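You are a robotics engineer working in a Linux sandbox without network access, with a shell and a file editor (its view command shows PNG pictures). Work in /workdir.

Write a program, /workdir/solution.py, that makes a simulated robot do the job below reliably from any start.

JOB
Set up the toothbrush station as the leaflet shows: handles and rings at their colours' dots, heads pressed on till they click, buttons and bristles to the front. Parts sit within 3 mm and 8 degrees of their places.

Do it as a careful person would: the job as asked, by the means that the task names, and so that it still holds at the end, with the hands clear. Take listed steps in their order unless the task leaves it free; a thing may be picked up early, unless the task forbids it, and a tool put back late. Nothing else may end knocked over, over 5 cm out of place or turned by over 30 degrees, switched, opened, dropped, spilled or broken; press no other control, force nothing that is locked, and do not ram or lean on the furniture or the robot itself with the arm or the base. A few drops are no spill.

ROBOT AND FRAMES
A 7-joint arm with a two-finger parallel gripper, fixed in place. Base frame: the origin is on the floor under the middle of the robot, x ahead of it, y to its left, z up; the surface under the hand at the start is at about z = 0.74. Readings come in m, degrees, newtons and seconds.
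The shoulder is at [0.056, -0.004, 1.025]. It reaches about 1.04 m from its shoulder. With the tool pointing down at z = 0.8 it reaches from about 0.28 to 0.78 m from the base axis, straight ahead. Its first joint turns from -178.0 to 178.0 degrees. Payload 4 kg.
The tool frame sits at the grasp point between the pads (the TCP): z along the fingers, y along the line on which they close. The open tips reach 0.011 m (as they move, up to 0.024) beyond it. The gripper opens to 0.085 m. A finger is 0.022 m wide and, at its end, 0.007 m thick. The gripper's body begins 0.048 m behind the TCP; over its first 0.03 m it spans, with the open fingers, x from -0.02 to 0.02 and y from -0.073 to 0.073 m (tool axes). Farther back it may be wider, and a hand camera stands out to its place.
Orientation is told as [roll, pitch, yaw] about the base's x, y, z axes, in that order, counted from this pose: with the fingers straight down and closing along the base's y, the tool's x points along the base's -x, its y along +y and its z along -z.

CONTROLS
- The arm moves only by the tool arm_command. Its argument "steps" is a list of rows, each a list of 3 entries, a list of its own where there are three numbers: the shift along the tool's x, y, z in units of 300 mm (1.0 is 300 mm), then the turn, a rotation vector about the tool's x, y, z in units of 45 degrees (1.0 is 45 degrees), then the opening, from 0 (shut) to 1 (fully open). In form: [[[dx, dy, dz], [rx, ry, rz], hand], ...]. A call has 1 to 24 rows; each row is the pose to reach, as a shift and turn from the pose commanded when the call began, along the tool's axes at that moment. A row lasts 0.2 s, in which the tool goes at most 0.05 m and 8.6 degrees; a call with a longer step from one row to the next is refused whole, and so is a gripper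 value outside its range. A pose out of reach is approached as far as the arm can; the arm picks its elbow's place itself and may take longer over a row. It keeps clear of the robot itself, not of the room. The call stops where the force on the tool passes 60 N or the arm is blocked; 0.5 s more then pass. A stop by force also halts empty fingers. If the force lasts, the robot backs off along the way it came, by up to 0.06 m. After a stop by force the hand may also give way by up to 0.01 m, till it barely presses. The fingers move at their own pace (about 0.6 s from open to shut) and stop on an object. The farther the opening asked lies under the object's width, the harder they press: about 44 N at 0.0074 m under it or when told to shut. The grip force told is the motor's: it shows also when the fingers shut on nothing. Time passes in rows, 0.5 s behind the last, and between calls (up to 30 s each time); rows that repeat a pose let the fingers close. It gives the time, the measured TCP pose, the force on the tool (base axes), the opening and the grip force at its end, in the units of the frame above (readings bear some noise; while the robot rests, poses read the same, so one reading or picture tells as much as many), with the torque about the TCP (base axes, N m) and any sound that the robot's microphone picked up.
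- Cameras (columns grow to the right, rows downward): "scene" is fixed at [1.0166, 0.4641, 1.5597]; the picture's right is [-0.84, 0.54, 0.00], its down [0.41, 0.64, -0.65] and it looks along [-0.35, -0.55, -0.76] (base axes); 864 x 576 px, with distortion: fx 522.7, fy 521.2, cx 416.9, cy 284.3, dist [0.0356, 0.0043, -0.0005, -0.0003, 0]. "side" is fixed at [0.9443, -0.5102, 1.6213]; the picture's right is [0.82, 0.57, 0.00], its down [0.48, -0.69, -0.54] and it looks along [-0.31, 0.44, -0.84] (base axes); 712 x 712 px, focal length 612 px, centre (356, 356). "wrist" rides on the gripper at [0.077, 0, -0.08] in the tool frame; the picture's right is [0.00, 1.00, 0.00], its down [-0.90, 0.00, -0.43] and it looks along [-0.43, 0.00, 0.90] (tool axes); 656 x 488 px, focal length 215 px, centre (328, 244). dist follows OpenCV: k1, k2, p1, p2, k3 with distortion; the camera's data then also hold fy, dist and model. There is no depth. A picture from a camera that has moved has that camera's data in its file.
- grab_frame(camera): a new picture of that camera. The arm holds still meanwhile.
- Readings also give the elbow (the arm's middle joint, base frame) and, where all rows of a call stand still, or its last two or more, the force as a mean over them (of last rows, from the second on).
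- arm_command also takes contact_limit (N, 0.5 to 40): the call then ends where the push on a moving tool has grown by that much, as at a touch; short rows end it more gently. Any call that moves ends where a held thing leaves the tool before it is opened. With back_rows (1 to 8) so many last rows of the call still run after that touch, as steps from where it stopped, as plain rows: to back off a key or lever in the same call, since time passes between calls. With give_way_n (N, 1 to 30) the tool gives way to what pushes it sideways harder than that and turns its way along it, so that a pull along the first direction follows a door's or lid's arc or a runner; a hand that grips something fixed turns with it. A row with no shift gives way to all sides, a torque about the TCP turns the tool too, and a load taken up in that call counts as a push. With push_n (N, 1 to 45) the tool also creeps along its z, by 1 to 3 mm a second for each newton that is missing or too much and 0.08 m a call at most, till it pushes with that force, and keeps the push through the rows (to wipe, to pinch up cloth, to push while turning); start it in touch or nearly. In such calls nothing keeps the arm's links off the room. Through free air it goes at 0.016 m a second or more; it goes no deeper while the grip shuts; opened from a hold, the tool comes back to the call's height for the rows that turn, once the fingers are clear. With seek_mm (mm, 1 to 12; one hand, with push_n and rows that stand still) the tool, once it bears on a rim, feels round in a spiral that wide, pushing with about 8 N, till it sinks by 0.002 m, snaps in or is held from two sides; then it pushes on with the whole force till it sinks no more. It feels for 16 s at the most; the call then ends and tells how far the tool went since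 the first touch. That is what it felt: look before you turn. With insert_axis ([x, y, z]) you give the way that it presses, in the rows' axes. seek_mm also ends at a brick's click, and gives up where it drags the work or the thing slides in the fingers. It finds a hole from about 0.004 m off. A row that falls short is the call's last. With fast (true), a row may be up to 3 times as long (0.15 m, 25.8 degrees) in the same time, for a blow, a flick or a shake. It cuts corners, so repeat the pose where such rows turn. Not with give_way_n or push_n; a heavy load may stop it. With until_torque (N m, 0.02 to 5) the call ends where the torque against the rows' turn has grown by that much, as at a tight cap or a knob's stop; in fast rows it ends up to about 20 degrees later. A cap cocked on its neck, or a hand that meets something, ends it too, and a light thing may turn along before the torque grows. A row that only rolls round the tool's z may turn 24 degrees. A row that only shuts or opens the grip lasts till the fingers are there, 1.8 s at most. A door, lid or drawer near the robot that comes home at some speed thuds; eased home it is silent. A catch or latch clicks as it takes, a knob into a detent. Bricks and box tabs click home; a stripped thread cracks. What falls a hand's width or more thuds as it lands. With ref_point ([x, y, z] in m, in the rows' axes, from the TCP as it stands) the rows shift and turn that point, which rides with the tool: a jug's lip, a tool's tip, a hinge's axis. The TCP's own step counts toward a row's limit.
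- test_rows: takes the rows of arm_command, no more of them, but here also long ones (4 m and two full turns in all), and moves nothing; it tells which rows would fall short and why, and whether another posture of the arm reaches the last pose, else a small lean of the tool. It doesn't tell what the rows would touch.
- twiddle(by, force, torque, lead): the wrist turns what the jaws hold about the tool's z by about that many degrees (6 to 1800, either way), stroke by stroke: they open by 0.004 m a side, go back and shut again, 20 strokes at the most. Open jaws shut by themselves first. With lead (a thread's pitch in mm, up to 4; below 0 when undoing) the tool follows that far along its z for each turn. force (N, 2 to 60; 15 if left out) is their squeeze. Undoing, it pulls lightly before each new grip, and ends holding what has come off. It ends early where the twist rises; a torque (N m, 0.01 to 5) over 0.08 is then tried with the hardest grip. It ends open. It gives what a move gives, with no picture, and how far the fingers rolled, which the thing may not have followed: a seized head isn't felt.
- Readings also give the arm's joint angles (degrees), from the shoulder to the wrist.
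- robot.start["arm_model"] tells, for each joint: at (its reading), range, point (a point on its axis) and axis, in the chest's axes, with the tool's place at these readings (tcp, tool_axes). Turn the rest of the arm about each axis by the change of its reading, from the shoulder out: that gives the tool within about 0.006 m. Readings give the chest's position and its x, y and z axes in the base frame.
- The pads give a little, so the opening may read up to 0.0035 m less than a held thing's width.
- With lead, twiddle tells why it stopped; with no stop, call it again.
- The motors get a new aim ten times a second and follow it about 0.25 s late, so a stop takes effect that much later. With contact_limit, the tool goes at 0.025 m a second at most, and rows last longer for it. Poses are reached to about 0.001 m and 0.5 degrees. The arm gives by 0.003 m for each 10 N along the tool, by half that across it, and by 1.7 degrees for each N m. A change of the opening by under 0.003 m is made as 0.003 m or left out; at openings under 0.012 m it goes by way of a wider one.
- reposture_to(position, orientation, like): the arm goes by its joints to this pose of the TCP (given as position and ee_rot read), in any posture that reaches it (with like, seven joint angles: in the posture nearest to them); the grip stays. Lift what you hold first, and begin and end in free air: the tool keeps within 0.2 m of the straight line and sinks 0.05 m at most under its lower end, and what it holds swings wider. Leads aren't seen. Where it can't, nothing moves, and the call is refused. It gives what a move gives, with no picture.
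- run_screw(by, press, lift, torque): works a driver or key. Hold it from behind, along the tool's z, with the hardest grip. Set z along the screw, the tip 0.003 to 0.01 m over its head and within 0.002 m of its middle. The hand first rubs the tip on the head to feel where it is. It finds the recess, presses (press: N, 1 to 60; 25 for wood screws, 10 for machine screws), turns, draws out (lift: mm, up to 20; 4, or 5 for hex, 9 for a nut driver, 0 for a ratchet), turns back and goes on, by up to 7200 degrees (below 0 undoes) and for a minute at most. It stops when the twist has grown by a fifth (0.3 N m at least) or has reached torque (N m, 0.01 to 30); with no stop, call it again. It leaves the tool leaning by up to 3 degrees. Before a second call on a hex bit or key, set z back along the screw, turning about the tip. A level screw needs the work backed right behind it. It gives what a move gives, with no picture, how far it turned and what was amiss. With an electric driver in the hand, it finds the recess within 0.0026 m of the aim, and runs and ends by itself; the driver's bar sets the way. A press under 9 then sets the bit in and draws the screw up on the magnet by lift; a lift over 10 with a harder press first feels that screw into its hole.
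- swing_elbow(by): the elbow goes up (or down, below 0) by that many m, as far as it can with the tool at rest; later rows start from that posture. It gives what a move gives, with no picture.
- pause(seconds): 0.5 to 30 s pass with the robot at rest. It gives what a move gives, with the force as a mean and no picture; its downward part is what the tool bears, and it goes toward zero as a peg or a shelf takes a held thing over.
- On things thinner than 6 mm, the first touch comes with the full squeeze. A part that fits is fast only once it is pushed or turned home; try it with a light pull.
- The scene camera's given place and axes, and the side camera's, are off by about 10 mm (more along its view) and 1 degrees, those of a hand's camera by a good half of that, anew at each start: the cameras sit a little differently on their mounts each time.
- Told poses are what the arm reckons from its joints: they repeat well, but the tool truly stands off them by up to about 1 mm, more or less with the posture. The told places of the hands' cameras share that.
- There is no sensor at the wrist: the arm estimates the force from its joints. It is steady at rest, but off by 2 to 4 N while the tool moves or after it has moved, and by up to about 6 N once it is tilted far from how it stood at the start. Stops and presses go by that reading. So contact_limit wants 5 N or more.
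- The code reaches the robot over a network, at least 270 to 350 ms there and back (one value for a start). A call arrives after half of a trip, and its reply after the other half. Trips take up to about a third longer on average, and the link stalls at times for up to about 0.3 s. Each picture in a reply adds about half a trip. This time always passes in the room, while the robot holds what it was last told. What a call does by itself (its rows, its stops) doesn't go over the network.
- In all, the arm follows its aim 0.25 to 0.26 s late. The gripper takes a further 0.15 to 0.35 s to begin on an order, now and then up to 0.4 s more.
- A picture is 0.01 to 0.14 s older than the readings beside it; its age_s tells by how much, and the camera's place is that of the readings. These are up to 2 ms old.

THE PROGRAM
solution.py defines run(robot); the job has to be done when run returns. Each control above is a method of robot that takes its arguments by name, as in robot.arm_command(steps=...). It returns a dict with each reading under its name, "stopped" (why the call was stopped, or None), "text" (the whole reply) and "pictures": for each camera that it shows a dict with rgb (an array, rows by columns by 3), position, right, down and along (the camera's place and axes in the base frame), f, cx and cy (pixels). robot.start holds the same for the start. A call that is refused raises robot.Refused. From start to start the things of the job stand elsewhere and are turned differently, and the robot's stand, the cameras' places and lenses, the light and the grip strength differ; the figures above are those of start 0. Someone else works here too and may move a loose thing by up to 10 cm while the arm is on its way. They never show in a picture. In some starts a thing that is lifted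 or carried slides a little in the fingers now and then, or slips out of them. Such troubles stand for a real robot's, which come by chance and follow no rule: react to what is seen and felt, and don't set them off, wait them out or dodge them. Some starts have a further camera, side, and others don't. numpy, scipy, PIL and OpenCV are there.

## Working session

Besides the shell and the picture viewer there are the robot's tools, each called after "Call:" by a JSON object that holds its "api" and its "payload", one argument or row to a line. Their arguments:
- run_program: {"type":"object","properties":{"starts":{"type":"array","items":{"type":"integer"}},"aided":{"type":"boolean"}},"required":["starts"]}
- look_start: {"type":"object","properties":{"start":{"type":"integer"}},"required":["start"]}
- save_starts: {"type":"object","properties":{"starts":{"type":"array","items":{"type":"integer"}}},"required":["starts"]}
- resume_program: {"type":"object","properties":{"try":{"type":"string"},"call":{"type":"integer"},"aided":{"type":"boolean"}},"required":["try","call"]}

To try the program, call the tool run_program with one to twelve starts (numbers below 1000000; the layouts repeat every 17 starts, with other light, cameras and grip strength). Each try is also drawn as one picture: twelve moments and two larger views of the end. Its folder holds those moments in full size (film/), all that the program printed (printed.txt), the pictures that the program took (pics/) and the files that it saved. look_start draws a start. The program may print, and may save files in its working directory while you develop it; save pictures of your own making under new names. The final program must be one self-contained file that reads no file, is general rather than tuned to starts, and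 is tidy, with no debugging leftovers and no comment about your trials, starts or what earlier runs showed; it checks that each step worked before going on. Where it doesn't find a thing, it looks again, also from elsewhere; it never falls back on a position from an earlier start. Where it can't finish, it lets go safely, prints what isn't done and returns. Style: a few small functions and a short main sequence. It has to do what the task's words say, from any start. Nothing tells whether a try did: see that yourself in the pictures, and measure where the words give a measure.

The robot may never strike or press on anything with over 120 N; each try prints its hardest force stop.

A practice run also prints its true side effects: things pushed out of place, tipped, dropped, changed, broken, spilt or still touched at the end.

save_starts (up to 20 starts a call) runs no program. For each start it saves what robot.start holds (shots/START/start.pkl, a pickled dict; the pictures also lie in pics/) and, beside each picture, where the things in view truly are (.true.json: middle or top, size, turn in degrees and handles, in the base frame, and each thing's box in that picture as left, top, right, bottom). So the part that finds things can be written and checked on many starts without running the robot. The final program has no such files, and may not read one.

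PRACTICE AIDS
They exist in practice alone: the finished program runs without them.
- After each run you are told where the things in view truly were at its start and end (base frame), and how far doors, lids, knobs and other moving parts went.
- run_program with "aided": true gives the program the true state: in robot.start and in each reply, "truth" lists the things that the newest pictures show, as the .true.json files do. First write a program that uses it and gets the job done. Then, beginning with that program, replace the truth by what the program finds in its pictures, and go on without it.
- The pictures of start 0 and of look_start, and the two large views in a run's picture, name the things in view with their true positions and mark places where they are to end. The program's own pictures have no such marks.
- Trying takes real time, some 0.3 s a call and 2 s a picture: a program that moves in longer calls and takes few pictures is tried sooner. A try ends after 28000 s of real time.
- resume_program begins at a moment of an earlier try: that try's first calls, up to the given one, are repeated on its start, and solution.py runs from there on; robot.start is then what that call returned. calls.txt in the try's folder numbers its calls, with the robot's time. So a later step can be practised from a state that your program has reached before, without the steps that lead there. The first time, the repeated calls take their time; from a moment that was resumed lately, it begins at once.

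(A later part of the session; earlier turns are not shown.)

```bash
cd /workdir && cat src/a_*.py src/b_*.py src/c_*.py src/d_*.py
```

```text
"""Sets up the toothbrush station: cups, handles, rings, heads, then timer and tube.

Lengths are in mm and angles in degrees. A pose is [x, y, z, roll, pitch, yaw] in the base frame.
A part's frame stands on the middle of its foot, with z up and x to its front. The hand's frame
sits at the TCP, with z back along the fingers and x toward the wrist camera.
"""
from collections import Counter
from copy import copy
from dataclasses import dataclass, replace
from functools import lru_cache, reduce
from itertools import permutations, product

import cv2
import numpy as np
from scipy.ndimage import gaussian_filter1d
from scipy.optimize import linear_sum_assignment
from scipy.spatial.transform import Rotation


class Trouble(Exception):
    """A step that did not work."""


# ---------------------------------------------------------------- geometry

def matrix(pose):
    result = np.eye(4)
    result[:3, :3] = Rotation.from_euler("xyz", pose[3:], degrees=True).as_matrix()
    result[:3, 3] = pose[:3]
    return result


def pose_of(transform, near_yaw=0.0):
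    angles = Rotation.from_matrix(transform[:3, :3]).as_euler("xyz", degrees=True)
    angles[2] = near_yaw + wrap(angles[2] - near_yaw)
    return np.r_[transform[:3, 3], angles]


def chain(*poses):
    """The last pose, given in the frame of the one before it, and so on, in the first one's frame."""
    return pose_of(reduce(np.matmul, map(matrix, poses)), sum(pose[5] for pose in poses))


def inverse(pose):
    return pose_of(np.linalg.inv(matrix(pose)), -pose[5])


def to_world(pose, points):
    transform = matrix(pose)
    return np.asarray(points, float) @ transform[:3, :3].T + transform[:3, 3]


def to_local(pose, points):
    transform = matrix(pose)
    return (np.asarray(points, float) - transform[:3, 3]) @ transform[:3, :3]


def wrap(angle, period=360):
    return (angle + period / 2) % period - period / 2


def upright(point, yaw=0.0):
    return np.r_[point, 0.0, 0.0, yaw]


def spin(yaw):
    return upright([0, 0, 0], yaw)


def lean(pose):
    """The angle between a pose's z and the vertical."""
    return np.degrees(np.arccos(np.clip(matrix(pose)[2, 2], -1, 1)))


def raised(pose, height):
    return pose + [0, 0, height, 0, 0, 0]


def apart(a, b):
    return float(np.hypot(a[0] - b[0], a[1] - b[1]))


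def unit(vectors):
    return vectors / (np.linalg.norm(vectors, axis=-1, keepdims=True) + 1e-9)


def box_gap(points, frame, low, high):
    """The distance from each point to a box that is given in the frame."""
    local = to_local(frame, points)
    return np.linalg.norm(local - np.clip(local, low, high), axis=-1)


def ramp(values, low, high):
    return np.clip((values - low) / (high - low), 0, 1)


def circle(centre, radius, count=32, plane=(0, 1)):
    """Points and tangents of a circle, as rows of six."""
    angles = np.linspace(0, 2 * np.pi, count, endpoint=False)
    rows = np.zeros((count, 6))
    rows[:, plane] = radius * np.c_[np.cos(angles), np.sin(angles)]
    rows[:, np.add(plane, 3)] = np.c_[-np.sin(angles), np.cos(angles)]
    rows[:, :3] += centre
    return rows


def line(start, end, count=12):
    """Points and tangents of a straight edge, as rows of six."""
    points = np.linspace(start, end, count + 2)[1:-1]
    return np.c_[points, np.tile(unit(np.subtract(end, start)), (count, 1))]


# ---------------------------------------------------------------- the station and its parts

COLOURS = ("teal", "pink", "blue", "yellow")
TABLE_HEIGHT, BASE_HEIGHT, TRAY_HEIGHT, HOLE_DEPTH = 740.0, 28.0, 8.0, 22.0
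# In the base's frame: on its top, in the middle of the row of holes, with x to the front.
SLOTS, DOT_AHEAD = (-84.0, -28.0, 28.0, 84.0), 31.0
FRONT_HOLES = {"timer": (61.0, 56.0, 13.0), "tube": (61.0, -56.0, 14.0)}
BASE_BOX = (-33, -115, -BASE_HEIGHT), (87, 115, 0)
# The room that the leaflet may take up: it stands behind the base and leans back.
LEAFLET_FRAME, LEAFLET_BOX = np.array([-88, 0, -BASE_HEIGHT, 0, -30, 0]), ((-40, -255, 0), (0, 255, 315))


def stem(*heights, radius=2.0, ahead=0.0):
    return np.vstack([circle((ahead, 0, height), radius, 8)[:, :3] for height in heights])


@dataclass(eq=False)
class Shape:
    """What a kind of part looks like and how it is held."""
    profile: tuple  # (height, radius) from foot to top
    rims: tuple  # (height, radius, side): visible circles, on a face that looks up (1), down (-1) or on the wall (0)
    marks: tuple  # (colour map, wanted, points); the map "own" stands for the part's colour
    width: float = 0.0  # between the pads
    grips: tuple = ()  # heights for the fingertips, the best first
    turns: tuple = (0,)  # directions of the hand's x from the part's front
    period: float = 0.0  # turns after which it looks the same; 0 if it is round
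    level: float = 0.0  # of its foot over the hole's floor, when it is home
    entry: float = HOLE_DEPTH  # how far over its home it meets what takes it

    @property
    def height(self):
        return self.profile[-1][0]


SHAPES = {
    "cup": Shape(((0, 18.6), (36, 18.6)), ((0, 18.2, -1), (36, 18.7, 1), (35, 14.9, 1)),
                 (("ridge", True, circle((0, 0, 36), 16.5, 16)[:, :3]), ("ridge", False, stem(36, radius=9)),
                  ("pale", True, stem(18, radius=12))), width=36.3, grips=(23.5,)),
    "handle": Shape(((0, 14.2), (105, 13.8), (120, 12.8), (135.4, 10.5), (135.5, 5), (143, 5), (143.1, 2), (162, 2)),
                    ((0, 13.6, -1), (135.4, 10.5, 1), (135.5, 5, 0), (143, 5, 1)),
                    (("own", True, stem(24, radius=8)), ("own", True, stem(112, radius=8)),
                     ("own", False, stem(136, radius=24))), width=25.4, grips=(100,),
                    turns=tuple(range(-35, 36, 7)), period=360, level=4, entry=32),
    "ring": Shape(((0, 10), (8, 10)), ((0, 9.8, -1), (8, 10, 1), (7.6, 5.8, 1)),
                  (("own", True, stem(4, 8, radius=7.5)), ("own", False, stem(4, radius=15)),
                   ("own", False, stem(8, radius=1))), width=20.5, grips=(1.2,), level=139.4, entry=27),
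    "head": Shape(((0, 7), (18, 7.2), (45, 3.4), (60, 3), (60.1, 7), (73, 7)), ((0, 6.7, -1),),
                  (("bristles", True, stem(66, radius=3, ahead=8)), ("pale", True, stem(8, 24)),
                   ("bristles", False, stem(8, 24)), ("pale", True, stem(68, ahead=-2))),
                  width=13.3, grips=(48,), period=360, level=147.5, entry=19),
    "timer": Shape(((0, 12.3), (84, 12.3)), ((0, 12, -1), (84, 12.3, 1), (73, 12.3, 0), (12, 12.3, 0)),
                   (("orange", True, stem(80, radius=9)), ("orange", True, stem(4, 80, radius=11)),
                    ("orange", False, stem(84, radius=18))), width=24.5, grips=(66, 58)),
    "tube": Shape(((0, 13.4), (20, 13.5), (53, 12.5, 15), (80, 9, 17.6), (103, 4.6, 19.4), (121, 1, 21.2), (127.6, 1, 21.2)),
                  ((0, 12.7, -1), (22, 13.4, 0), (37.3, 13, 0), (52.3, 12.5, 0)),
                  (("green", True, stem(8, radius=11)), ("green", True, stem(44, radius=11)),
                   ("pale", True, stem(80, 112))), width=4, grips=(112,), turns=(90,), period=180),
    "peg": Shape(((0, 4), (6, 4)), ((6, 4, 1),),
                 (("bump", True, stem(6)), ("bump", False, stem(6, radius=8)))),
}
BRISTLE_FRAME = np.array([0, 0, 66.5, 0, 90, 0])
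BRISTLE_DISC = ((-4, 5.8), (0, 6.6), (11.6, 6)), ((-4, 5.5, -1), (4.2, 6.2, 0), (11.6, 5.7, 1))
BORE = 5.9
PANEL, BUTTON = (13.5, 5.4, 49.7, 105.4), ((15.2, 0, 94.4), 3.9)
CIRCLE = np.linspace(0, 2 * np.pi, 128, endpoint=False)


@dataclass(eq=False)
class Part:
    kind: str
    colour: str
    pose: np.ndarray
    seat: np.ndarray = None  # where it belongs, once it has been put there

    @property
    def shape(self):
        return SHAPES[self.kind]

    def __str__(self):
        return f"{self.colour} {self.kind}".strip()


def section(profile, heights):
    """A body's radii along x and y at the heights."""
    levels, radii = [row[0] for row in profile], np.array([(row[1], row[-1]) for row in profile])
    return np.stack([np.interp(heights, levels, column) for column in radii.T], -1)


def body_outline(profile, rims, eye, top=np.inf):
    """The edges of a round or oval body, as seen from the eye, up to the given height."""
    def surface(heights, angles):
        """Points, tangents along and round the body, and how far the wall there faces the eye."""
        spoke = np.stack([np.cos(angles), np.sin(angles)], -1)
        radii, ones = section(profile, heights), np.ones(np.broadcast(heights, angles).shape)
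        points = np.dstack([radii * spoke, heights * ones])
        along = np.dstack([(section(profile, heights + 0.01) - radii) / 0.01 * spoke, ones])
        around = unit(np.dstack([radii * spoke[..., ::-1] * [-1, 1], 0 * ones]))
        return points, along, around, (unit(np.cross(around, along)) * unit(eye - points)).sum(-1)

    low, high = profile[0][0], min(profile[-1][0], top)
    points, along, _, facing = surface(np.linspace(low, high, 8 + int((high - low) / 4))[1:-1, None], CIRCLE[None])
    grazed = (facing * np.roll(facing, 1, 1) < 0) & (facing.max(1, keepdims=True) > 0.05)
    rows = [np.c_[points[grazed], along[grazed]]]
    for height, radius, side in rims:
        points, _, around, facing = (value[0] for value in surface(np.array([[height]]), CIRCLE[None, ::4]))
        scale = np.r_[[radius / section(profile, height)[0]] * 2, 1]
        shown = ((eye[2] - height) * side > 0) | ((scale[0] > 0.9) & (facing > 0))
        rows.append(np.c_[points * scale, around][shown])
    return np.vstack(rows)


def part_outline(kind, eye):
    """A part's visible edges in its own frame, as rows of points and tangents."""
    shape = SHAPES[kind]
    rows = [body_outline(shape.profile, shape.rims, eye, {"head": 56, "tube": 115}.get(kind, np.inf))]
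    if kind == "handle" and eye[0] > 0.5 * np.hypot(*eye[:2]):
        ahead, half, low, high = PANEL
        rows += [line((ahead, y, low), (ahead, y, high)) for y in (-half, half)]
        rows += [line((ahead + 0.7, -half, z), (ahead + 0.7, half, z), 4) for z in (low, high)] + [circle(*BUTTON, 12, (1, 2))]
    if kind == "head":
        disc = body_outline(*BRISTLE_DISC, to_local(BRISTLE_FRAME, eye))
        rows.append(np.c_[to_world(BRISTLE_FRAME, disc[:, :3]), disc[:, 3:] @ matrix(BRISTLE_FRAME)[:3, :3].T])
    if kind == "ring":
        bore = circle((0, 0, 0.4), BORE, 24)
        rows.append(bore[np.hypot(*(bore[:, :2] + (eye[:2] - bore[:, :2]) * 6 / eye[2]).T) < BORE])
    if kind == "tube":
        height, thick, wide = shape.profile[-1]
        rows.append(line((-thick * np.sign(eye[0]), -wide, height), (-thick * np.sign(eye[0]), wide, height), 20))
    return np.vstack(rows)


# ---------------------------------------------------------------- the hand and the arm

FULL_OPENING, TAKING_PLAY, PUTTING_PLAY = 85.0, 13.0, 9.0
TOOL_TO_HAND = np.diag([1.0, -1.0, -1.0])
CAMERA_PLACE = np.array([77.0, 0.0, 80.0])
CAMERA_AXES = Rotation.from_euler("y", 25.5, degrees=True).as_matrix() @ [[0, -1, 0], [-1, 0, 0], [0, 0, -1]]
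UPPER_ARM, FOREARM, HAND_LENGTH = 421.0, 314.0, 309.5
WRIST_REACH, WRIST_BEND = 712.0, (12.0, 108.0)
SHOULDER = np.array([60.0, 0.0, 1025.0])


def finger_pivot(opening):
    """Where a finger hinges on its inner link: (y, z) in the hand's frame."""
    out = opening / 2 + 7.5
    return np.array([out, 77.1 - np.sqrt(57.5 ** 2 - (out - 13.2) ** 2)])


def tip_height(opening):
    return finger_pivot(opening)[1] - 44.2


@lru_cache(None)
def hand_balls(opening):
    """The hand as balls (x, y, z, radius) in its own frame."""
    pivot = finger_pivot(opening)
    crank = np.arcsin(37 / 57.5) - np.arcsin((pivot[0] - 13.2) / 57.5) - 0.13
    knuckle = np.array([30.6 + 31.8 * np.cos(crank), 83.1 - 31.8 * np.sin(crank)])
    bars = [(pivot - [3.8, 41], pivot - [3.8, 10], 3.8, 12), (pivot + [3, -29], pivot + [3, 0], 4, 12),
            (pivot + [3, -10], pivot + [18, 6.5], 6, 14), (pivot + [18, 6.5], knuckle, 6, 14),
            (pivot, (13.2, 77.1), 6, 20)]
    balls = [(x, side * y, z, radius) for start, end, radius, half in bars for side in (1, -1)
             for y, z in np.linspace(start, end, 2 + int(apart(start, end) / 7.5))
             for x in np.linspace(radius - half, half - radius, half // 4)]
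    balls += [(x, y, 60 + abs(y) / 3, 12) for x in (-8, 8) for y in (-24, -8, 8, 24)]
    balls += [(0, y, 80, 21) for y in (-25, 0, 25)] + [(0, 0, z, 40) for z in (108, 135)]
    balls += [(0, 0, z, 47) for z in range(175, 320, 35)] + [(58, y, 152, 21) for y in (-30, 0, 30)]
    balls += [(-42, y, z, 12) for y in (-7, 7) for z in (84, 98, 112)] + [(84, 0, 93, 20), (58, 0, 112, 12)]
    return np.array(balls)


def fits_in_hand(points, opening):
    """Whether points, given in the hand's frame, stay clear of the palm and the fingers' inner links."""
    x, y, z = np.abs(points[:, 0]), np.abs(points[:, 1]), points[:, 2]
    out, height = finger_pivot(opening)
    room = np.interp(z, (height, 77.1), (out, 13.2)) - 6
    return not np.any((x < 21) & (z > 46.5) | (x < 20) & (z > height - 6) & (y > room) | (x < 42) & (z > 68))


def wrist_of(pose):
    return to_world(pose, [0, 0, HAND_LENGTH]) - SHOULDER


def outward(point):
    return np.degrees(np.arctan2(point[1] - SHOULDER[1], point[0] - SHOULDER[0]))


def reachable(pose):
    """Whether the arm gets there with its elbow up and room left in its joints."""
    wrist = wrist_of(pose)
    span = np.linalg.norm(wrist)
    if span > WRIST_REACH + 0.1 or abs(pose[5] - outward(pose)) > 140:
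        return False
    along = (span ** 2 + UPPER_ARM ** 2 - FOREARM ** 2) / (2 * span)
    up = unit(np.array([0, 0, 1]) - wrist * wrist[2] / span ** 2)
    elbow = wrist / span * along + up * np.sqrt(max(UPPER_ARM ** 2 - along ** 2, 0))
    bend = np.degrees(np.arccos(np.clip(unit(elbow - wrist) @ matrix(pose)[:3, 2], -1, 1)))
    return WRIST_BEND[0] < bend < WRIST_BEND[1]


def drawn_in(pose):
    """The pose, moved level toward the shoulder as far as the arm's length demands."""
    wrist = wrist_of(pose)
    excess = max(np.hypot(*wrist[:2]) - np.sqrt(WRIST_REACH ** 2 - wrist[2] ** 2), 0)
    return pose - np.r_[unit(wrist[:2]) * excess, 0, 0, 0, 0]


def between(start, end, step=45.0, turn=7.5):
    """Evenly spaced poses after start, up to end."""
    change = end - start
    count = max(np.linalg.norm(change[:3]) / step, np.abs(change[3:]).sum() / turn, 1)
    return list(np.linspace(start, end, int(np.ceil(count)) + 1)[1:])


class Arm:
    """Moves the hand through poses, and keeps the last readings."""

    def __init__(self, robot):
        self.robot, self.opening = robot, robot.start["grip_width"] * 1000
        self.read(robot.start, outward(np.multiply(robot.start["position"], 1000)) + robot.start["joint angles"][6])

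    def read(self, reply, near_yaw):
        roll, pitch, yaw = reply["ee_rot"]
        self.pose = np.r_[np.multiply(reply["position"], 1000), -roll, -pitch, near_yaw + wrap(yaw - 180 - near_yaw)]
        self.width, self.reply = reply["grip_width"] * 1000, reply

    def follow(self, poses, **options):
        """Runs the poses as rows; returns why the arm stopped short, or None."""
        for first in range(0, len(poses), 24):
            steps = [np.linalg.inv(matrix(self.pose)) @ matrix(pose) for pose in poses[first:first + 24]]
            rows = [[(TOOL_TO_HAND @ step[:3, 3] / 300).tolist(),
                     (TOOL_TO_HAND @ Rotation.from_matrix(step[:3, :3]).as_rotvec(degrees=True) / 45).tolist(),
                     float(np.clip(self.opening / FULL_OPENING, 0, 1))] for step in steps]
            self.read(self.robot.arm_command(steps=rows, **options), poses[first + len(rows) - 1][5])
            if self.opening == 0 and self.width < 1.5:
                raise Trouble("the fingers are empty")
            if self.reply["stopped"]:
                return self.reply["stopped"]
        return None

    def move(self, *corners, step=38.0):
        """Goes in straight lines from corner to corner, as far out as the arm's length allows."""
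        for corner in corners:
            for _ in range(3):
                poses = [drawn_in(pose) for pose in between(self.pose, corner, step)]
                stopped = self.follow(poses + poses[-1:])
                if stopped:
                    raise Trouble(f"the arm stopped on its way ({stopped})")
                if np.abs(self.pose - poses[-1]).max() < 4:
                    break
            else:
                raise Trouble("the arm does not get there")

    def align(self, pose):
        """Goes to a nearby pose, correcting until the readings agree with it."""
        for _ in range(5):
            self.move(pose, step=12)
            if apart(pose, self.pose) < 0.3:
                return

    def rise(self, height, step=38.0):
        self.move(raised(self.pose, height - self.pose[2]), step=step)

    def lower(self, height, step=5.0, force=7):
        """Goes straight down to the height, or until it pushes on something with that force."""
        self.follow(between(self.pose, raised(self.pose, height - self.pose[2]), step), contact_limit=force)

    def grip(self, opening):
        self.opening = min(opening, FULL_OPENING)
        self.follow([self.pose])

    def unfold(self, pose):
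        """Goes by the joints to the pose, into the posture with the elbow up."""
        self.read(self.robot.reposture_to(position=(pose[:3] / 1000).tolist(),
                                          orientation=[0.0, 0.0, float(wrap(pose[5] + 180))],
                                          like=[float(outward(pose)), 25, 0, 65, 0, 90, 0]), pose[5])


# ---------------------------------------------------------------- pictures

class View:
    """A white-balanced picture with its camera's pose. Give hand and opening for the wrist camera."""

    def __init__(self, picture, hand=None, opening=None, mount=np.zeros(6)):
        self.image = balanced(picture["rgb"])
        self.focal = np.array([picture["f"], picture.get("fy", picture["f"])])
        self.centre = np.array([picture["cx"], picture["cy"]])
        self.lens = np.r_[picture.get("dist", []), np.zeros(5)][:5]
        self.told = np.eye(4)
        self.told[:3, :3] = Rotation.from_matrix(np.c_[picture["right"], picture["down"], picture["along"]]).as_matrix()
        self.told[:3, 3] = np.multiply(picture["position"], 1000)
        self.hand, self.opening, self.maps = None, opening, {}
        if hand is not None:
            self.told[:3, :3] = self.told[:3, :3] @ CAMERA_AXES.T
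            self.told[:3, 3] = hand[:3]
            self.hand = pose_of(self.told, hand[5])
        self.set_mount(mount)

    def set_mount(self, mount):
        """Mount is how far the wrist camera truly sits from its nominal place on the hand."""
        self.camera = self.told.copy()
        if self.hand is not None:
            self.camera = self.told @ matrix(mount + np.r_[CAMERA_PLACE, 0, 0, 0])
            self.camera[:3, :3] = self.camera[:3, :3] @ CAMERA_AXES
        self.eye, self.mount = self.camera[:3, 3], mount

    def from_hand(self):
        """The same view, with the hand's frame in place of the base frame."""
        view = copy(self)
        view.told, view.hand = np.eye(4), np.zeros(6)
        view.set_mount(self.mount)
        return view

    def project(self, points):
        local = (points - self.eye) @ self.camera[:3, :3]
        flat = local[..., :2] / np.maximum(local[..., 2:], 1.0)
        if self.lens.any():
            k1, k2, p1, p2, k3 = self.lens
            r2, cross = np.minimum((flat ** 2).sum(-1, keepdims=True), 4), flat[..., :1] * flat[..., 1:]
            flat = (flat * (1 + r2 * (k1 + r2 * (k2 + r2 * k3))) + 2 * cross * [p1, p2]
                    + (r2 + 2 * flat ** 2) * [p2, p1])
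        return flat * self.focal + self.centre

    def map(self, name):
        """How well each pixel fits a colour or a feature, from 0 to 1."""
        if name not in self.maps:
            self.maps[name] = (self.open_pixels() if name == "open" else colour_map(self.image, name)).astype("f4")
        return self.maps[name]

    def open_pixels(self):
        """The pixels that the hand does not cover."""
        rows, columns = self.image.shape[:2]
        if self.hand is None:
            return np.ones((rows, columns))
        pixels = np.stack(np.meshgrid(np.arange(1.5, columns, 4), np.arange(1.5, rows, 4)), -1)
        rays = unit(np.dstack([(pixels - self.centre) / self.focal, np.ones(pixels.shape[:2])]))
        balls = hand_balls(round(self.opening))
        balls = balls[(balls[:, 2] < 120) & (balls[:, 0] < 50)]
        centres = (to_world(self.hand, balls[:, :3]) - self.eye) @ self.camera[:3, :3]
        along = rays.astype("f4") @ centres.T.astype("f4")
        hit = (along > 0) & ((centres ** 2).sum(1) - along ** 2 < (balls[:, 3] + 1) ** 2)
        return cv2.resize(1 - hit.any(-1).astype("f4"), (columns, rows))

    def sample(self, name, points):
        return pick_pixels(self.map(name), self.project(points))


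def pick_pixels(image, pixels, how=cv2.INTER_LINEAR):
    grid = np.clip(pixels, -50, 5000).astype("f4").reshape(-1, pixels.shape[-2], 2)
    return cv2.remap(image, grid, None, how).reshape(pixels.shape[:-1] + image.shape[2:])


def balanced(rgb):
    """The picture scaled so that its light grey surfaces come out neutral and equally bright."""
    image = cv2.GaussianBlur(np.asarray(rgb, "f4") / 255, (0, 0), 0.6)
    pixels = image[::4, ::4].reshape(-1, 3)
    high = pixels.max(1)
    grey = pixels[(high > 0.6 * np.percentile(high, 95)) & (high - pixels.min(1) < 0.24 * high)]
    return image * (0.7 / np.median(grey, 0)).astype("f4") if len(grey) > 50 else image


HUES = {"teal": (173, 18, 0.20), "pink": (339, 26, 0.13), "blue": (226, 16, 0.18), "yellow": (51, 12, 0.33),
        "orange": (24, 12, 0.55), "green": (132, 24, 0.15), "bristles": (212, 14, 0.17)}


def colour_map(image, name):
    hue, saturation, value = cv2.split(cv2.cvtColor(image, cv2.COLOR_RGB2HSV))
    if name in HUES:
        middle, spread, least = HUES[name]
        return (ramp(np.abs(wrap(hue - middle)), spread + 3, spread - 3)
                * ramp(saturation, least - 0.04, least + 0.04) * ramp(value, 0.12, 0.2))
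    if name == "edges":
        slopes = [cv2.Sobel(np.sqrt(image), -1, *order) for order in ((1, 0), (0, 1))]
        return ramp(np.sqrt(np.square(slopes).sum((0, 3))), 0.05, 0.4)
    pale = ramp(saturation, 0.26, 0.16) * ramp(value, 0.2, 0.3)
    light = np.log(image.min(2) + 0.03)
    if name == "bump":
        return ramp(cv2.morphologyEx(light, cv2.MORPH_TOPHAT, np.ones((15, 15))), 0.08, 0.25)
    if name == "ridge":
        return pale * ramp(cv2.morphologyEx(light, cv2.MORPH_TOPHAT, np.ones((13, 13))), 0.08, 0.25)
    return pale


def edge_offsets(view, pixels, normals, reach):
    """How far along each normal the clearest nearby edge lies, and whether there is one."""
    steps = np.arange(-reach - 2, reach + 2.01, 0.25)
    strip = pick_pixels(view.image, pixels[:, None] + normals[:, None] * steps[:, None], cv2.INTER_CUBIC)
    slope = np.linalg.norm(gaussian_filter1d(strip, 2.5, axis=1, order=1), axis=2)[:, 6:-6]
    before, middle, after, steps = slope[:, :-2], slope[:, 1:-1], slope[:, 2:], steps[7:-7]
    merit = np.sqrt(middle) * ((middle >= before) & (middle > after)) * np.exp(-0.5 * (steps / reach) ** 2)
    best = np.arange(len(pixels)), merit.argmax(1)
    shift = 0.125 * (after - before)[best] / np.maximum((2 * middle - before - after)[best], 1e-9)
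    clear = (merit[best] > 0) & (middle[best] > 0.004)
    return np.where(clear, steps[best[1]] + shift, 0), clear


def fit_edges(views, values, free, outline, project, reaches, stiffness=0.0):
    """Adjusts the free values until the outline lies on the pictures' edges.

    outline(values, view) gives points and tangents; project(values, view, points) gives their pixels.
    Stiffness pulls the values toward zero. Returns the values and the share of the visible outline that found its edge.
    """
    values, share = np.array(values, float), 0.0
    for reach in reaches:
        slopes, gaps, shown = [], [], 0
        for view in views:
            rows = outline(values, view)
            pixels = project(values, view, rows[:, :3])
            tangents = unit(project(values, view, rows[:, :3] + 0.05 * rows[:, 3:]) - pixels)
            normals = tangents[:, ::-1] * [1, -1]
            offsets, clear = edge_offsets(view, pixels, normals, reach)
            visible = pick_pixels(view.map("open"), pixels) > 0.9
            moved = [project(values + 0.01 * np.eye(len(values))[k], view, rows[:, :3]) for k in free]
            slopes.append((((np.array(moved) - pixels) * normals).sum(-1).T / 0.01)[clear & visible])
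            gaps.append(offsets[clear & visible])
            shown += visible.sum()
        slopes, gaps, step = np.vstack(slopes), np.concatenate(gaps), np.zeros(len(free))
        if len(gaps) < 12:
            return values, 0.0
        for scale in np.geomspace(reach, max(reach / 5, 0.3), 8):
            weighted = slopes.T / (1 + ((gaps - slopes @ step) / scale) ** 2) ** 2
            step = np.linalg.solve(weighted @ slopes + (0.05 + stiffness) * np.eye(len(free)),
                                   weighted @ gaps - stiffness * values[list(free)])
        values[list(free)] += step
        share = (np.abs(gaps - slopes @ step) < 0.8).sum() / max(shown, 1)
    return values, share


class Sweep:
    """Lays the views over a level grid, to find where a thing's marks all fit."""

    def __init__(self, views, frame, ahead, across, spacing=2.0):
        x, y = np.meshgrid(np.arange(*ahead, spacing), np.arange(*across, spacing), indexing="ij")
        self.views, self.frame, self.spacing, self.layers = views, frame, spacing, {}
        self.grid = to_world(frame, np.dstack([x, y, 0 * x])).astype("f4")
        self.trust = [1 / (1 + (np.linalg.norm(self.grid - view.eye, axis=2)
                                / (view.eye[2] - frame[2])) ** 8).astype("f4") for view in views]

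    def layer(self, name, height):
        if (name, height) not in self.layers:
            fits, seen = 0.0, 1e-4
            for view, trust in zip(self.views, self.trust):
                pixels = view.project(self.grid + np.float32([0, 0, height]))
                weight = trust * pick_pixels(view.map("open"), pixels)
                fits, seen = fits + weight * pick_pixels(view.map(name), pixels), seen + weight
            self.layers[name, height] = fits / seen
        return self.layers[name, height]

    def score(self, marks, stance):
        """How well each grid point fits a thing that has this pose relative to it."""
        score = 1.0
        for name, wanted, points in marks:
            share = np.mean([np.roll(self.layer(name, 4 * round(z / 4)),
                                     (-round(x / self.spacing), -round(y / self.spacing)), (0, 1))
                             for x, y, z in to_world(stance, points)], 0)
            score = score * (share if wanted else 1 - share)
        return score

    def peaks(self, marks, stances, least, gap):
        """The best-fitting poses, at least gap apart, as (score, pose)."""
        tops, found = [], []
        for stance in stances:
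            score = self.score(marks, stance)
            top = (score >= cv2.dilate(score, np.ones((5, 5)))) & (score > least)
            pose = chain(spin(self.frame[5]), stance)
            tops += [(value, pose + np.r_[point, 0, 0, 0]) for value, point in zip(score[top], self.grid[top])]
        for value, pose in sorted(tops, key=lambda top: -top[0]):
            if all(apart(pose, other) > gap for _, other in found):
                found.append((value, pose))
        return found
```

```bash
cd /workdir && cat src/e_*.py src/f_*.py src/g_*.py
```

```text
# ---------------------------------------------------------------- finding the base

def base_outline(values=None, view=None):
    holes = [circle((0, y, 0), 19) for y in SLOTS] + [circle((DOT_AHEAD, y, 0), 7, 20) for y in SLOTS]
    return np.vstack(holes + [circle((x, y, 0), radius) for x, y, radius in FRONT_HOLES.values()])


def read_dots(views, pose, scale=1.0):
    """The colour of each slot's dot, and how well the third best of them fits."""
    spots = to_world(pose, [circle((DOT_AHEAD, y * scale, 0), 2.5, 8)[:, :3] for y in SLOTS])
    scores = np.mean([[view.sample(colour, spots).mean(1) for colour in COLOURS] for view in views], 0).T
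    slots, colours = linear_sum_assignment(-scores)
    return [COLOURS[index] for index in colours], np.sort(scores[slots, colours])[1]


def base_likeness(view, pose, scale):
    """How well the view shows a row of dots on grey, with a dark hole behind each."""
    def brightness(x, y):
        spots = to_world(pose, circle((x, y * scale, 0), 12)[:, :3])
        return np.mean(pick_pixels(view.image, view.project(spots))) + 1e-3

    grey = view.sample("pale", to_world(pose, line((DOT_AHEAD + 13, -100, 0), (DOT_AHEAD + 13, 100, 0))[:, :3])).mean()
    holes = np.mean([ramp(brightness(0, y) / brightness(DOT_AHEAD, y), 1.0, 0.8) for y in SLOTS])
    return read_dots([view], pose, scale)[1] * grey * holes


def find_base(view):
    """The base's rough pose, or None."""
    sweep = Sweep([view], upright([0, 0, TABLE_HEIGHT + BASE_HEIGHT]), (-100, 1000), (-900, 900), 2.5)
    dots = [(colour, pose[:3]) for colour in COLOURS for _, pose in sweep.peaks(
        [(colour, True, stem(0, radius=3)), (colour, False, stem(0, radius=15))], [np.zeros(6)], 0.5, 15)[:8]]
    best, best_score = None, 0.45
    for (first, start), (last, end) in permutations(dots, 2):
        for low, high in ((SLOTS[0], SLOTS[3]), (SLOTS[0], SLOTS[2]), (SLOTS[1], SLOTS[3])):
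            scale = apart(start, end) / (high - low)
            if first != last and 0.85 < scale < 1.15:
                yaw = np.degrees(np.arctan2(start[0] - end[0], end[1] - start[1]))
                pose = upright(to_world(upright(start, yaw), [-DOT_AHEAD, -low * scale, 0]), yaw)
                score = base_likeness(view, pose, scale)
                if score > best_score:
                    best, best_score = pose, score
    return best


def fit_base(views, base, free, reaches):
    """Fits the wrist camera's mount (values 0 to 5) and the base's pose (6 to 11) to views of the base."""
    def project(values, view, points):
        view.set_mount(values[:6])
        return view.project(to_world(values[6:], points))

    values, share = fit_edges(views, np.r_[views[0].mount, base], free, base_outline, project, reaches)
    for view in views:
        view.set_mount(values[:6])
    return values[6:], share


# ---------------------------------------------------------------- finding the parts

def fit_part(views, part, free=(0, 1), reaches=(4, 2.5, 1.5, 1.5), frame=None, start=np.zeros(7), stiffness=0.0):
    """Fits a part's pose to the edges in the views. Also returns the share of its edges found.

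    Values 0 to 5 shift and turn the part in the frame; value 6 spins it about its own axis.
    """
    frame = upright(part.pose[:3]) if frame is None else frame
    outer, inner = matrix(frame), np.linalg.inv(matrix(frame)) @ matrix(part.pose)

    def placed(values):
        return outer @ matrix(values[:6]) @ inner @ matrix(spin(values[6]))

    def outline(values, view):
        return part_outline(part.kind, (np.linalg.inv(placed(values)) @ np.r_[view.eye, 1])[:3])

    def project(values, view, points):
        transform = placed(values)
        return view.project(points @ transform[:3, :3].T + transform[:3, 3])

    free = [index for index in free if index < 6 or part.shape.period]
    values, share = fit_edges(views, start, free, outline, project, reaches, stiffness)
    return replace(part, pose=pose_of(placed(values), part.pose[5])), share


def outline_map(view, part, name):
    return view.sample(name, to_world(part.pose, part_outline(part.kind, to_local(part.pose, view.eye))[:, :3]))


def shows(view, part):
    return outline_map(view, part, "open").mean() > 0.75


def refine(views, part):
    """Settles a part's place, and its turn from wherever that may be."""
    def edges(turned):
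        return sum(outline_map(view, turned, "edges").sum() for view in views)

    part, share = fit_part(views, part)
    if not part.shape.period or share < 0.3:
        return part, share
    turns = [replace(part, pose=chain(part.pose, spin(turn))) for turn in np.arange(0, part.shape.period, 6)]
    return max((fit_part(views, turned, (0, 1, 6)) for turned in sorted(turns, key=edges)[-3:]), key=lambda fit: fit[1])


def fit_held(views, held):
    """A held part's pose in the hand's frame, where it may have slid and turned, and the share of its edges found."""
    def merit(slide):
        points = to_world(chain(grip, slide[:6], inverse(grip), held.pose, spin(slide[6])), outline)
        return np.min([view.sample("edges", points) for view in views], 0).mean() - 0.003 * np.linalg.norm(slide)

    views, grip = [view.from_hand() for view in views], upright(to_world(held.pose, [0, 0, held.shape.grips[0] + 12]))
    outline = part_outline(held.kind, to_local(held.pose, views[0].eye))[:, :3]
    rolls = (0,) if held.kind in ("ring", "tube") else (0, -2, 2, -4, 4, -6, 6)
    turns = (0, -8, 8) if held.kind == "handle" else (0,)
    slides = list(np.array(list(product((0, -2.5, 2.5), (0,), (0, 3, -3, -6), rolls, (0, -4, 4, -8, 8), (0,), turns)), float))
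    free = (0, 1, 2, 3, 4) + (6,) * (len(turns) > 1)
    fits = [fit_part(views, held, free, (3, 2, 1.5, 1.5, 1.5), grip, slide, 0.2)
            for slide in slides[:1] + sorted(slides, key=merit)[-8:]]
    return max(fits, key=lambda fit: fit[1] + 0.04 * (fit is fits[0]))


def candidates(sweep, kind, colour, allowed):
    """The standing parts of one kind whose marks and edges fit, the best first."""
    marks = [(colour if name == "own" else name, wanted, points) for name, wanted, points in SHAPES[kind].marks]
    levels = (-BASE_HEIGHT, TRAY_HEIGHT - BASE_HEIGHT)
    stances = [upright([0, 0, level], turn) for level in levels for turn in (range(0, 360, 45) if kind == "head" else [0])]
    tops, found = [top for top in sweep.peaks(marks, stances, 0.02, 12) if allowed(top[1])][:10], []
    for score, pose in tops:
        shown = [view for view in sweep.views if shows(view, Part(kind, colour, pose))]
        near = sorted(shown, key=lambda view: apart(view.eye, pose))[:4]
        if near and score > 0.25 * tops[0][0]:
            fits = [refine(near, Part(kind, colour, np.r_[pose[:2], sweep.frame[2] + level, pose[3:]])) for level in levels]
            part, share = max(fits, key=lambda fit: fit[1])
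            if share > 0.6 and all(apart(part.pose, other.pose) > 12 for _, other in found):
                found.append((share * score ** 0.3, part))
    return [part for _, part in sorted(found, key=lambda entry: -entry[0])]


def on_base(pose, base):
    return box_gap(np.r_[pose[:2], base[2] - 1], base, *BASE_BOX) == 0


def find_parts(views, base, wanted):
    """The loose parts, at most as many of each (kind, colour) as wanted, and the pegs beside loose rings."""
    def off_base(pose):
        return not on_base(pose, base)

    def beside_ring(pose):
        return 12 < min(apart(pose, part.pose) for part in found if part.kind == "ring") < 34

    sweep, found = Sweep(views, base, (-180, 320), (-600, 600)), []
    for (kind, colour), count in wanted.items():
        found += candidates(sweep, kind, colour, off_base)[:count]
    if any(part.kind == "ring" for part in found):
        found += candidates(sweep, "peg", "", beside_ring)
    return found


# ---------------------------------------------------------------- keeping clear, and choosing grips

def part_balls(part):
    """A part as discs (x, y, z, radius) across its axis."""
    profile = part.shape.profile
    heights = np.unique(np.r_[np.arange(0, part.shape.height, 12), [row[0] for row in profile]])
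    spots = [(0, y, height, thick) for height, (thick, wide) in zip(heights, section(profile, heights))
             for y in np.unique(np.linspace(thick - wide, wide - thick, 5))]
    spots = np.array(spots + [(5.5, 0, part.shape.height, 6.3)] * (part.kind == "head"))
    return np.c_[to_world(part.pose, spots[:, :3]), spots[:, 3]]


def carried(poses, balls):
    """Balls given in the hand's frame, at each of the hand's poses."""
    return np.array([np.c_[to_world(pose, balls[:, :3]), balls[:, 3]] for pose in poses])


def gaps_to_parts(balls, parts):
    """The least gap between each set of balls and the parts, counting all the room below a part as taken."""
    gaps = np.full(len(balls), np.inf)
    for part in parts:
        columns = part_balls(part)
        columns[:, 2] += columns[:, 3] * np.sin(np.radians(lean(part.pose)))
        spread = np.linalg.norm(columns[:, :2] - part.pose[:2], axis=1).max()
        near = np.linalg.norm(balls[..., :2] - part.pose[:2], axis=-1) - balls[..., 3] < spread + 50
        chosen = balls[near][:, None]
        aside = np.linalg.norm(chosen[..., :2] - columns[:, :2], axis=-1) - columns[:, 3]
        gap = np.hypot(np.maximum(aside, 0), np.maximum(chosen[..., 2] - columns[:, 2], 0)) - chosen[..., 3]
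        np.minimum.at(gaps, np.nonzero(near)[0], gap.min(1))
    return gaps


def clearances(balls, base, parts, over_base=False):
    """The least gap between each set of balls and the parts, the leaflet and, unless over it, the base."""
    boxes = [(chain(base, LEAFLET_FRAME), *LEAFLET_BOX)] + ([] if over_base else [(base, *BASE_BOX)])
    gaps = [(box_gap(balls[..., :3], *box) - balls[..., 3]).min(1) for box in boxes]
    return np.min(gaps + [gaps_to_parts(balls, parts)], 0)


def grip_pose(part, height, pitch, yaw):
    """The hand's pose on a standing part, with the lowest corner of the fingertips at that height on it."""
    shift = np.clip(pitch / 3, -6, 6)
    point = to_world(part.pose, [0, 0, height + (11 - abs(shift)) * abs(np.sin(np.radians(pitch)))])
    turned = np.array([0, 0, 0, 0, pitch, yaw])
    return turned + np.r_[point - to_world(turned, [shift, 0, tip_height(part.shape.width)]), 0, 0, 0]


def best_pose(poses, opening, base, others, over_base):
    """The cheapest of the hand's poses that is in reach and clear, as (cost, pose)."""
    poses = [pose for pose in poses if reachable(pose) and reachable(raised(pose, 60))
             and reachable(drawn_in(raised(pose, 170)))]
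    if not poses:
        return np.inf, None
    gaps = clearances(carried(poses, hand_balls(round(opening))), base, others, over_base)
    costs = [0.12 * max(8 - gap, 0) ** 2 + 0.012 * abs(pose[5] - outward(pose))
             + 0.04 * apart(pose, drawn_in(raised(pose, 170))) if gap > 1 else np.inf for pose, gap in zip(poses, gaps)]
    return min(costs), poses[np.argmin(costs)]


def plan_grip(part, seat, base, others):
    """The hand's poses for taking the part and for setting it on its seat, as (cost, take, put)."""
    shape, best = part.shape, (np.inf, None, None)
    skin = to_world(part.pose, np.vstack([part_outline(part.kind, eye) for eye in circle((0, 0, 200), 300, 5)[:, :3]])[:, :3])
    repeats = np.arange(0, 360, shape.period or 10)
    for pitch, height, turn in product(sorted(range(-40, 41, 5), key=abs), shape.grips, shape.turns):
        cost = 0.1 * abs(pitch) + 0.015 * abs(turn - np.median(shape.turns)) + shape.grips.index(height)
        if cost >= best[0]:
            continue
        hand = grip_pose(part, height, pitch, part.pose[5] + turn)
        if not fits_in_hand(to_local(hand, skin), shape.width):
            continue
        choices = []
        for thing, play in ((part, TAKING_PLAY), (replace(part, pose=seat), PUTTING_PLAY)):
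            yaws = outward(thing.pose) + wrap(thing.pose[5] + turn + repeats - outward(thing.pose))
            choices.append(best_pose([grip_pose(thing, height, pitch, yaw) for yaw in yaws], shape.width + play,
                                     base, others, on_base(thing.pose, base)))
        cost += choices[0][0] + choices[1][0]
        if cost < best[0]:
            best = cost, choices[0][1], choices[1][1]
    return best


def route(start, goal, balls, base, parts):
    """The corners of a way that goes up, across as low as is clear, and down."""
    for height in np.arange(max(start[2], goal[2]), 1250, 15):
        over = [np.r_[pose[:2], height, pose[3:]] for pose in (start, goal)]
        across = [drawn_in(pose) for pose in over[:1] + between(*over, 20)]
        if clearances(carried(across, balls), base, parts).min() > 14:
            return [end for begin, end in zip([start] + over, over + [goal]) if np.abs(end - begin).max() > 0.5]
    raise Trouble("no clear way")
```

```bash
cd /workdir && cat src/h_*.py src/i_*.py src/z_*.py
```

```text
# ---------------------------------------------------------------- the robot at the station

# The hand's poses in the base's frame, as (x, y, z, pitch, yaw).
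BASE_LOOKS = ((0, 0, 190, 15, 80), (0, 0, 190, 0, 30), (0, 0, 190, 15, -80), (0, 0, 190, 0, -30),
              (10, 0, 100, 0, 0), (40, 0, 110, -18, 0), (20, 0, 120, 22, 0))
SURVEY_SPOTS = ((130, -150), (130, -260), (130, -400), (10, -400), (10, -260), (60, 0),
                (130, 150), (130, 260), (130, 400), (10, 400), (10, 260))
SAFE_HEIGHT, SURVEY_HEIGHT = 1190.0, 200.0


class Bench:
    """The arm, with what is known about the base and the parts."""

    def __init__(self, robot):
        self.robot, self.arm = robot, Arm(robot)
        self.mount, self.base, self.colours = np.zeros(6), None, ()
        self.loose, self.placed, self.snags = [], [], []
        self.held, self.origin = None, None  # a part posed in the hand's frame, and the pose it was taken from

    def over_base(self, x, y, z, pitch=0.0, yaw=0.0):
        return drawn_in(np.r_[to_world(self.base, [x, y, z]), 0, pitch, self.base[5] + yaw])

    def balls(self):
        balls = hand_balls(round(max(self.arm.width, self.arm.opening)))
        return balls if self.held is None else np.vstack([balls, part_balls(self.held)])

    def travel(self, goal):
        self.arm.move(*route(self.arm.pose, goal, self.balls(), self.base, self.loose + self.placed))

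    def look(self, pose=None):
        if pose is not None:
            self.travel(pose)
        picture = self.robot.grab_frame(camera="wrist")["pictures"]["wrist"]
        return View(picture, self.arm.pose, self.arm.width, self.mount)


def first_views(bench):
    """Pictures in which to search for the base: those of the fixed cameras, then from the hand all around."""
    yield from (View(picture) for camera, picture in bench.robot.start["pictures"].items() if camera != "wrist")
    for heading in (0, -45, 45, -20, 20):
        bench.arm.unfold(chain(spin(heading), upright([540, 0, SAFE_HEIGHT - 20])))
        yield bench.look()


def study_base(bench):
    """Settles the base's pose and the wrist camera's mount from close by; returns whether that worked."""
    bench.arm.unfold(bench.over_base(0, 0, 400))
    for height in (400, 190):
        views = [bench.look(bench.over_base(20, 0, height))]
        bench.base = find_base(views[0])
        if bench.base is None:
            return False
    views += [bench.look(bench.over_base(*spot)) for spot in BASE_LOOKS]
    bench.base, share = fit_base(views, bench.base, (0, 1, 2, 3, 4, 5, 6, 7, 8, 11), (12, 12, 8, 5, 3, 2, 1.5, 1.5))
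    bench.mount, bench.colours = views[0].mount, read_dots(views, bench.base)[0]
    note("base", bench.base, bench.mount, share, bench.colours)
    return share > 0.7


def locate_base(bench):
    bench.arm.rise(SAFE_HEIGHT)
    for view in first_views(bench):
        bench.base, bench.mount = find_base(view), np.zeros(6)
        if bench.base is not None and study_base(bench):
            return
        note("TROUBLE base not seen")
        bench.arm.rise(SAFE_HEIGHT)
    raise Trouble("the base is not found")


def survey(bench, steps, shift=0.0):
    """Looks over both sides of the base for the parts that the steps need."""
    bench.arm.grip(FULL_OPENING)
    views = []
    for x, y in SURVEY_SPOTS:
        poses = [bench.over_base(x + shift, y + shift, z) for z in np.arange(SURVEY_HEIGHT, 400, 20)]
        gaps = clearances(carried(poses, bench.balls()), bench.base, bench.placed)
        views.append(bench.look(poses[np.argmax(gaps > 20)]))
    bench.loose = find_parts(views, bench.base, Counter((part.kind, part.colour) for part in steps))
    note("survey", *[f"\n   {part} {part.pose.round(1)}" for part in bench.loose])


# ---------------------------------------------------------------- taking and seating a part

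NUDGES = ((0, 0), (1.3, 0), (-1.3, 0), (0, 1.3), (0, -1.3), (2.8, 0), (-2.8, 0))


def above(hand, part):
    """The hand's pose, raised until the fingertips are well over the part's top."""
    tips = to_world(hand, [0, 0, tip_height(part.shape.width)])
    return raised(hand, part.pose[2] + part.shape.height + 25 - tips[2])


def choose(bench, wanted, parts):
    """The one of the parts that is easiest to bring to the seat, with the hand's poses for taking and putting it."""
    around = bench.loose + bench.snags + [part for part in bench.placed if apart(part.seat, wanted.seat) > 5]
    plans = [(*plan_grip(part, wanted.seat, bench.base, [other for other in around if other is not part]), part)
             for part in parts]
    cost, take, put, part = min(plans, key=lambda plan: plan[0], default=(np.inf, None, None, None))
    note("plan", wanted, cost, take, put)
    if take is None:
        raise Trouble("there is no room to grip it" if parts else "it is not found")
    return part, take, put


def has_gone(view, part, parts):
    """Whether the view has a clear sight of the part's place and shows it empty."""
    sight = np.c_[np.linspace(view.eye, to_world(part.pose, [0, 0, part.shape.height / 2]), 40), np.full(40, 6)]
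    clear = gaps_to_parts(sight[None], [other for other in parts if other is not part])[0] > 0
    return part.kind != "peg" and clear and shows(view, part) and fit_part([view], part)[1] < 0.3


def take_part(bench, part, hand, wary):
    """Looks at the part once more, grips it and lifts it. If wary, first makes sure of its neighbours' places."""
    arm, shape = bench.arm, part.shape
    arm.opening = shape.width + TAKING_PLAY
    view = bench.look(above(hand, part))
    seen, share = fit_part([view], part, (0, 1, 6))
    note("take", part, seen.pose - part.pose, share)
    neighbours = [other for other in bench.loose if wary and apart(other.pose, part.pose) < 180]
    if share < 0.5 or any(has_gone(view, other, bench.loose) for other in neighbours):
        raise Trouble("things are not where they were seen")
    hand = chain(seen.pose, inverse(part.pose), hand)
    arm.align(raised(above(hand, part), -20))
    arm.lower(hand[2])
    if arm.pose[2] > hand[2] + 2.5:
        tips = to_world(arm.pose, [(0, side * (arm.width / 2 + 4), tip_height(arm.width)) for side in (1, -1)])
        bench.snags += [Part("peg", "", upright(tip)) for tip in tips]
        raise Trouble("something is in the fingers' way")
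    arm.align(hand)
    arm.grip(0)
    note("  gripped", arm.width, arm.reply["grip_force"], arm.pose - hand)
    if abs(arm.width - shape.width) > 3:
        raise Trouble("the fingers did not close on it properly")
    bench.loose.remove(part)
    bench.held = replace(part, pose=chain(inverse(arm.pose), seen.pose) * [1, 0, 1, 1, 1, 1])
    bench.origin = seen.pose
    arm.rise(arm.pose[2] + 25, step=6)


def seat_in_sight(bench, views, wanted):
    """Where the part has to go in fact: on the handle as it was seen to stand, or in the hole as it shows now."""
    for part in bench.placed:
        if part.kind == "handle" and apart(part.seat, wanted.seat) < 5:
            return np.r_[part.pose[:2], wanted.seat[2:]]
    base, share = fit_base(views, bench.base, (6, 7), (4, 2.5, 1.5, 1.5))
    note("  seat", (base - bench.base)[:2], share)
    return wanted.seat + (base - bench.base if share > 0.5 else 0)


def hand_pose_for(held, place, hand):
    """The hand's pose that stands the held part on the place, turning the least from the given pose."""
    yaw, period = chain(hand, held.pose)[5], held.shape.period
    return chain(upright(place[:3], yaw + (wrap(place[5] - yaw, period) if period else 0)), inverse(held.pose))


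def aim_at_seat(bench, wanted, hand):
    """Looks at the held part and its seat; returns the hand's pose that brings the part home."""
    views = [bench.look(raised(hand, wanted.shape.entry + height)) for height in (60, 22)]
    held, share = fit_held(views, bench.held)
    note("  held", to_local(bench.held.pose, held.pose[:3]), held.pose[3:] - bench.held.pose[3:], share, bench.arm.width, bench.held.pose)
    if share > 0.5:
        bench.held = held
    return hand_pose_for(bench.held, seat_in_sight(bench, views, wanted), hand)


def insert(arm, home, entry, slack, nudges):
    """Feels the held part into its place with light pushes; returns whether it got to within the slack."""
    for nudge in nudges:
        arm.align(raised(home, entry + 3) + np.r_[to_world(spin(home[5]), [*nudge, 0]), 0, 0, 0])
        before = np.inf
        while arm.pose[2] < before - 0.5:
            before = arm.pose[2]
            arm.lower(home[2] - 3, 2.5)
            note("  push", nudge, arm.pose - home, arm.reply["force"], bool(arm.reply["stopped"]))
            if arm.pose[2] < home[2] + slack:
                return True
        arm.rise(home[2] + entry + 3, step=6)
    return False


def snap_on(arm):
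    """Presses the held head down, harder each time, until it clicks."""
    for force in (20, 27, 34, 40):
        arm.lower(arm.pose[2] - 30, 1.3, force)
        note("  press", force, arm.pose, arm.reply["force"], arm.reply.get("heard"))
        if any(sound in str(arm.reply.get("heard")) for sound in ("snap", "click")):
            return
    raise Trouble("it does not click")


def put_part(bench, wanted, hand):
    arm, shape = bench.arm, wanted.shape
    for slack, nudges in ((3, NUDGES[:1]), (3, NUDGES), (4, NUDGES[:1]), (5, NUDGES)):
        home = aim_at_seat(bench, wanted, hand)
        if insert(arm, home, shape.entry, 12 if wanted.kind == "head" else slack, nudges):
            break
    else:
        raise Trouble("it does not go in")
    if wanted.kind == "head":
        snap_on(arm)
    arm.grip(shape.width + PUTTING_PLAY)
    bench.held = None
    arm.move(above(home, wanted), step=12)


def inspect(bench, wanted):
    """The part as it stands at its seat, and whether it sits right. In doubt, looks from the side as well."""
    views, over = [bench.look()], bench.arm.pose
    for free in ((0, 1, 6), (0, 1, 2, 6)):
        part, share = fit_part(views, wanted, free)
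        error = part.pose - wanted.seat
        note("  check", error, share)
        if share > 0.4 and np.linalg.norm(error[:3]) < 2.8 and abs(error[5]) < (8 if wanted.kind == "head" else 5):
            return part, True
        if len(views) == 1:
            views += [bench.look(raised(over, 30) + np.r_[to_world(spin(over[5]), [0, y, 0]), 0, 0, 0]) for y in (-45, 45)]
    if share < 0.4:
        raise Trouble("it is not seen on its seat")
    return part, False


def install(bench, wanted, wary):
    """Brings a part to its seat, and sets it again if it does not sit right."""
    parts = [part for part in bench.loose if str(part) == str(wanted)]
    for _ in range(3):
        part, take, put = choose(bench, wanted, parts)
        take_part(bench, part, take, wary)
        put_part(bench, wanted, put)
        part, right = inspect(bench, wanted)
        if right:
            bench.placed.append(part)
            return
        note("TROUBLE sits wrong")
        parts = [part]
        bench.loose.append(part)
    raise Trouble("it does not sit right")


def free_hand(bench):
    """Sets down whatever the hand still holds where it was taken from, lets go and rises."""
    arm, held = bench.arm, bench.held
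    if held is not None and arm.width > 1.5:
        hand = hand_pose_for(held, bench.origin, arm.pose)
        bench.travel(raised(hand, 30))
        insert(arm, hand, 20, 3, NUDGES + NUDGES[:1]) or arm.lower(hand[2])
    bench.held = None
    if arm.opening == 0:
        arm.grip((arm.width if held is None else held.shape.width) + PUTTING_PLAY)
    arm.rise(max(arm.pose[2], TABLE_HEIGHT + 260), step=20)


def leaflet_steps(bench):
    """The parts on their seats, in the leaflet's order."""
    spots = [(kind, colour if kind in ("handle", "ring") else "", 0, y)
             for kind in ("cup", "handle", "ring", "head") for y, colour in zip(SLOTS, bench.colours)]
    spots += [(kind, "", x, y) for kind, (x, y, _) in FRONT_HOLES.items()]
    seats = [chain(bench.base, upright([x, y, SHAPES[kind].level - HOLE_DEPTH])) for kind, _, x, y in spots]
    return [Part(kind, colour, seat, seat) for (kind, colour, _, _), seat in zip(spots, seats)]


def carry_out(bench, steps):
    """Does the first of the steps; after a mishap, looks everything over again and starts it anew."""
    for attempt in range(5):
        try:
            return install(bench, steps[0], wary=attempt == 0)
        except Trouble as trouble:
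            print(f"{steps[0]}: {trouble}")
            note("TROUBLE", steps[0], trouble)
            free_hand(bench)
            survey(bench, steps, shift=(0, 30, -30)[attempt % 3])
    raise Trouble("too many tries")


def run(robot):
    bench, steps = Bench(robot), None
    locate_base(bench)
    steps = leaflet_steps(bench)
    survey(bench, steps)
    while steps:
        carry_out(bench, steps)
        steps.pop(0)
    bench.look(bench.over_base(60, 0, 280))
```

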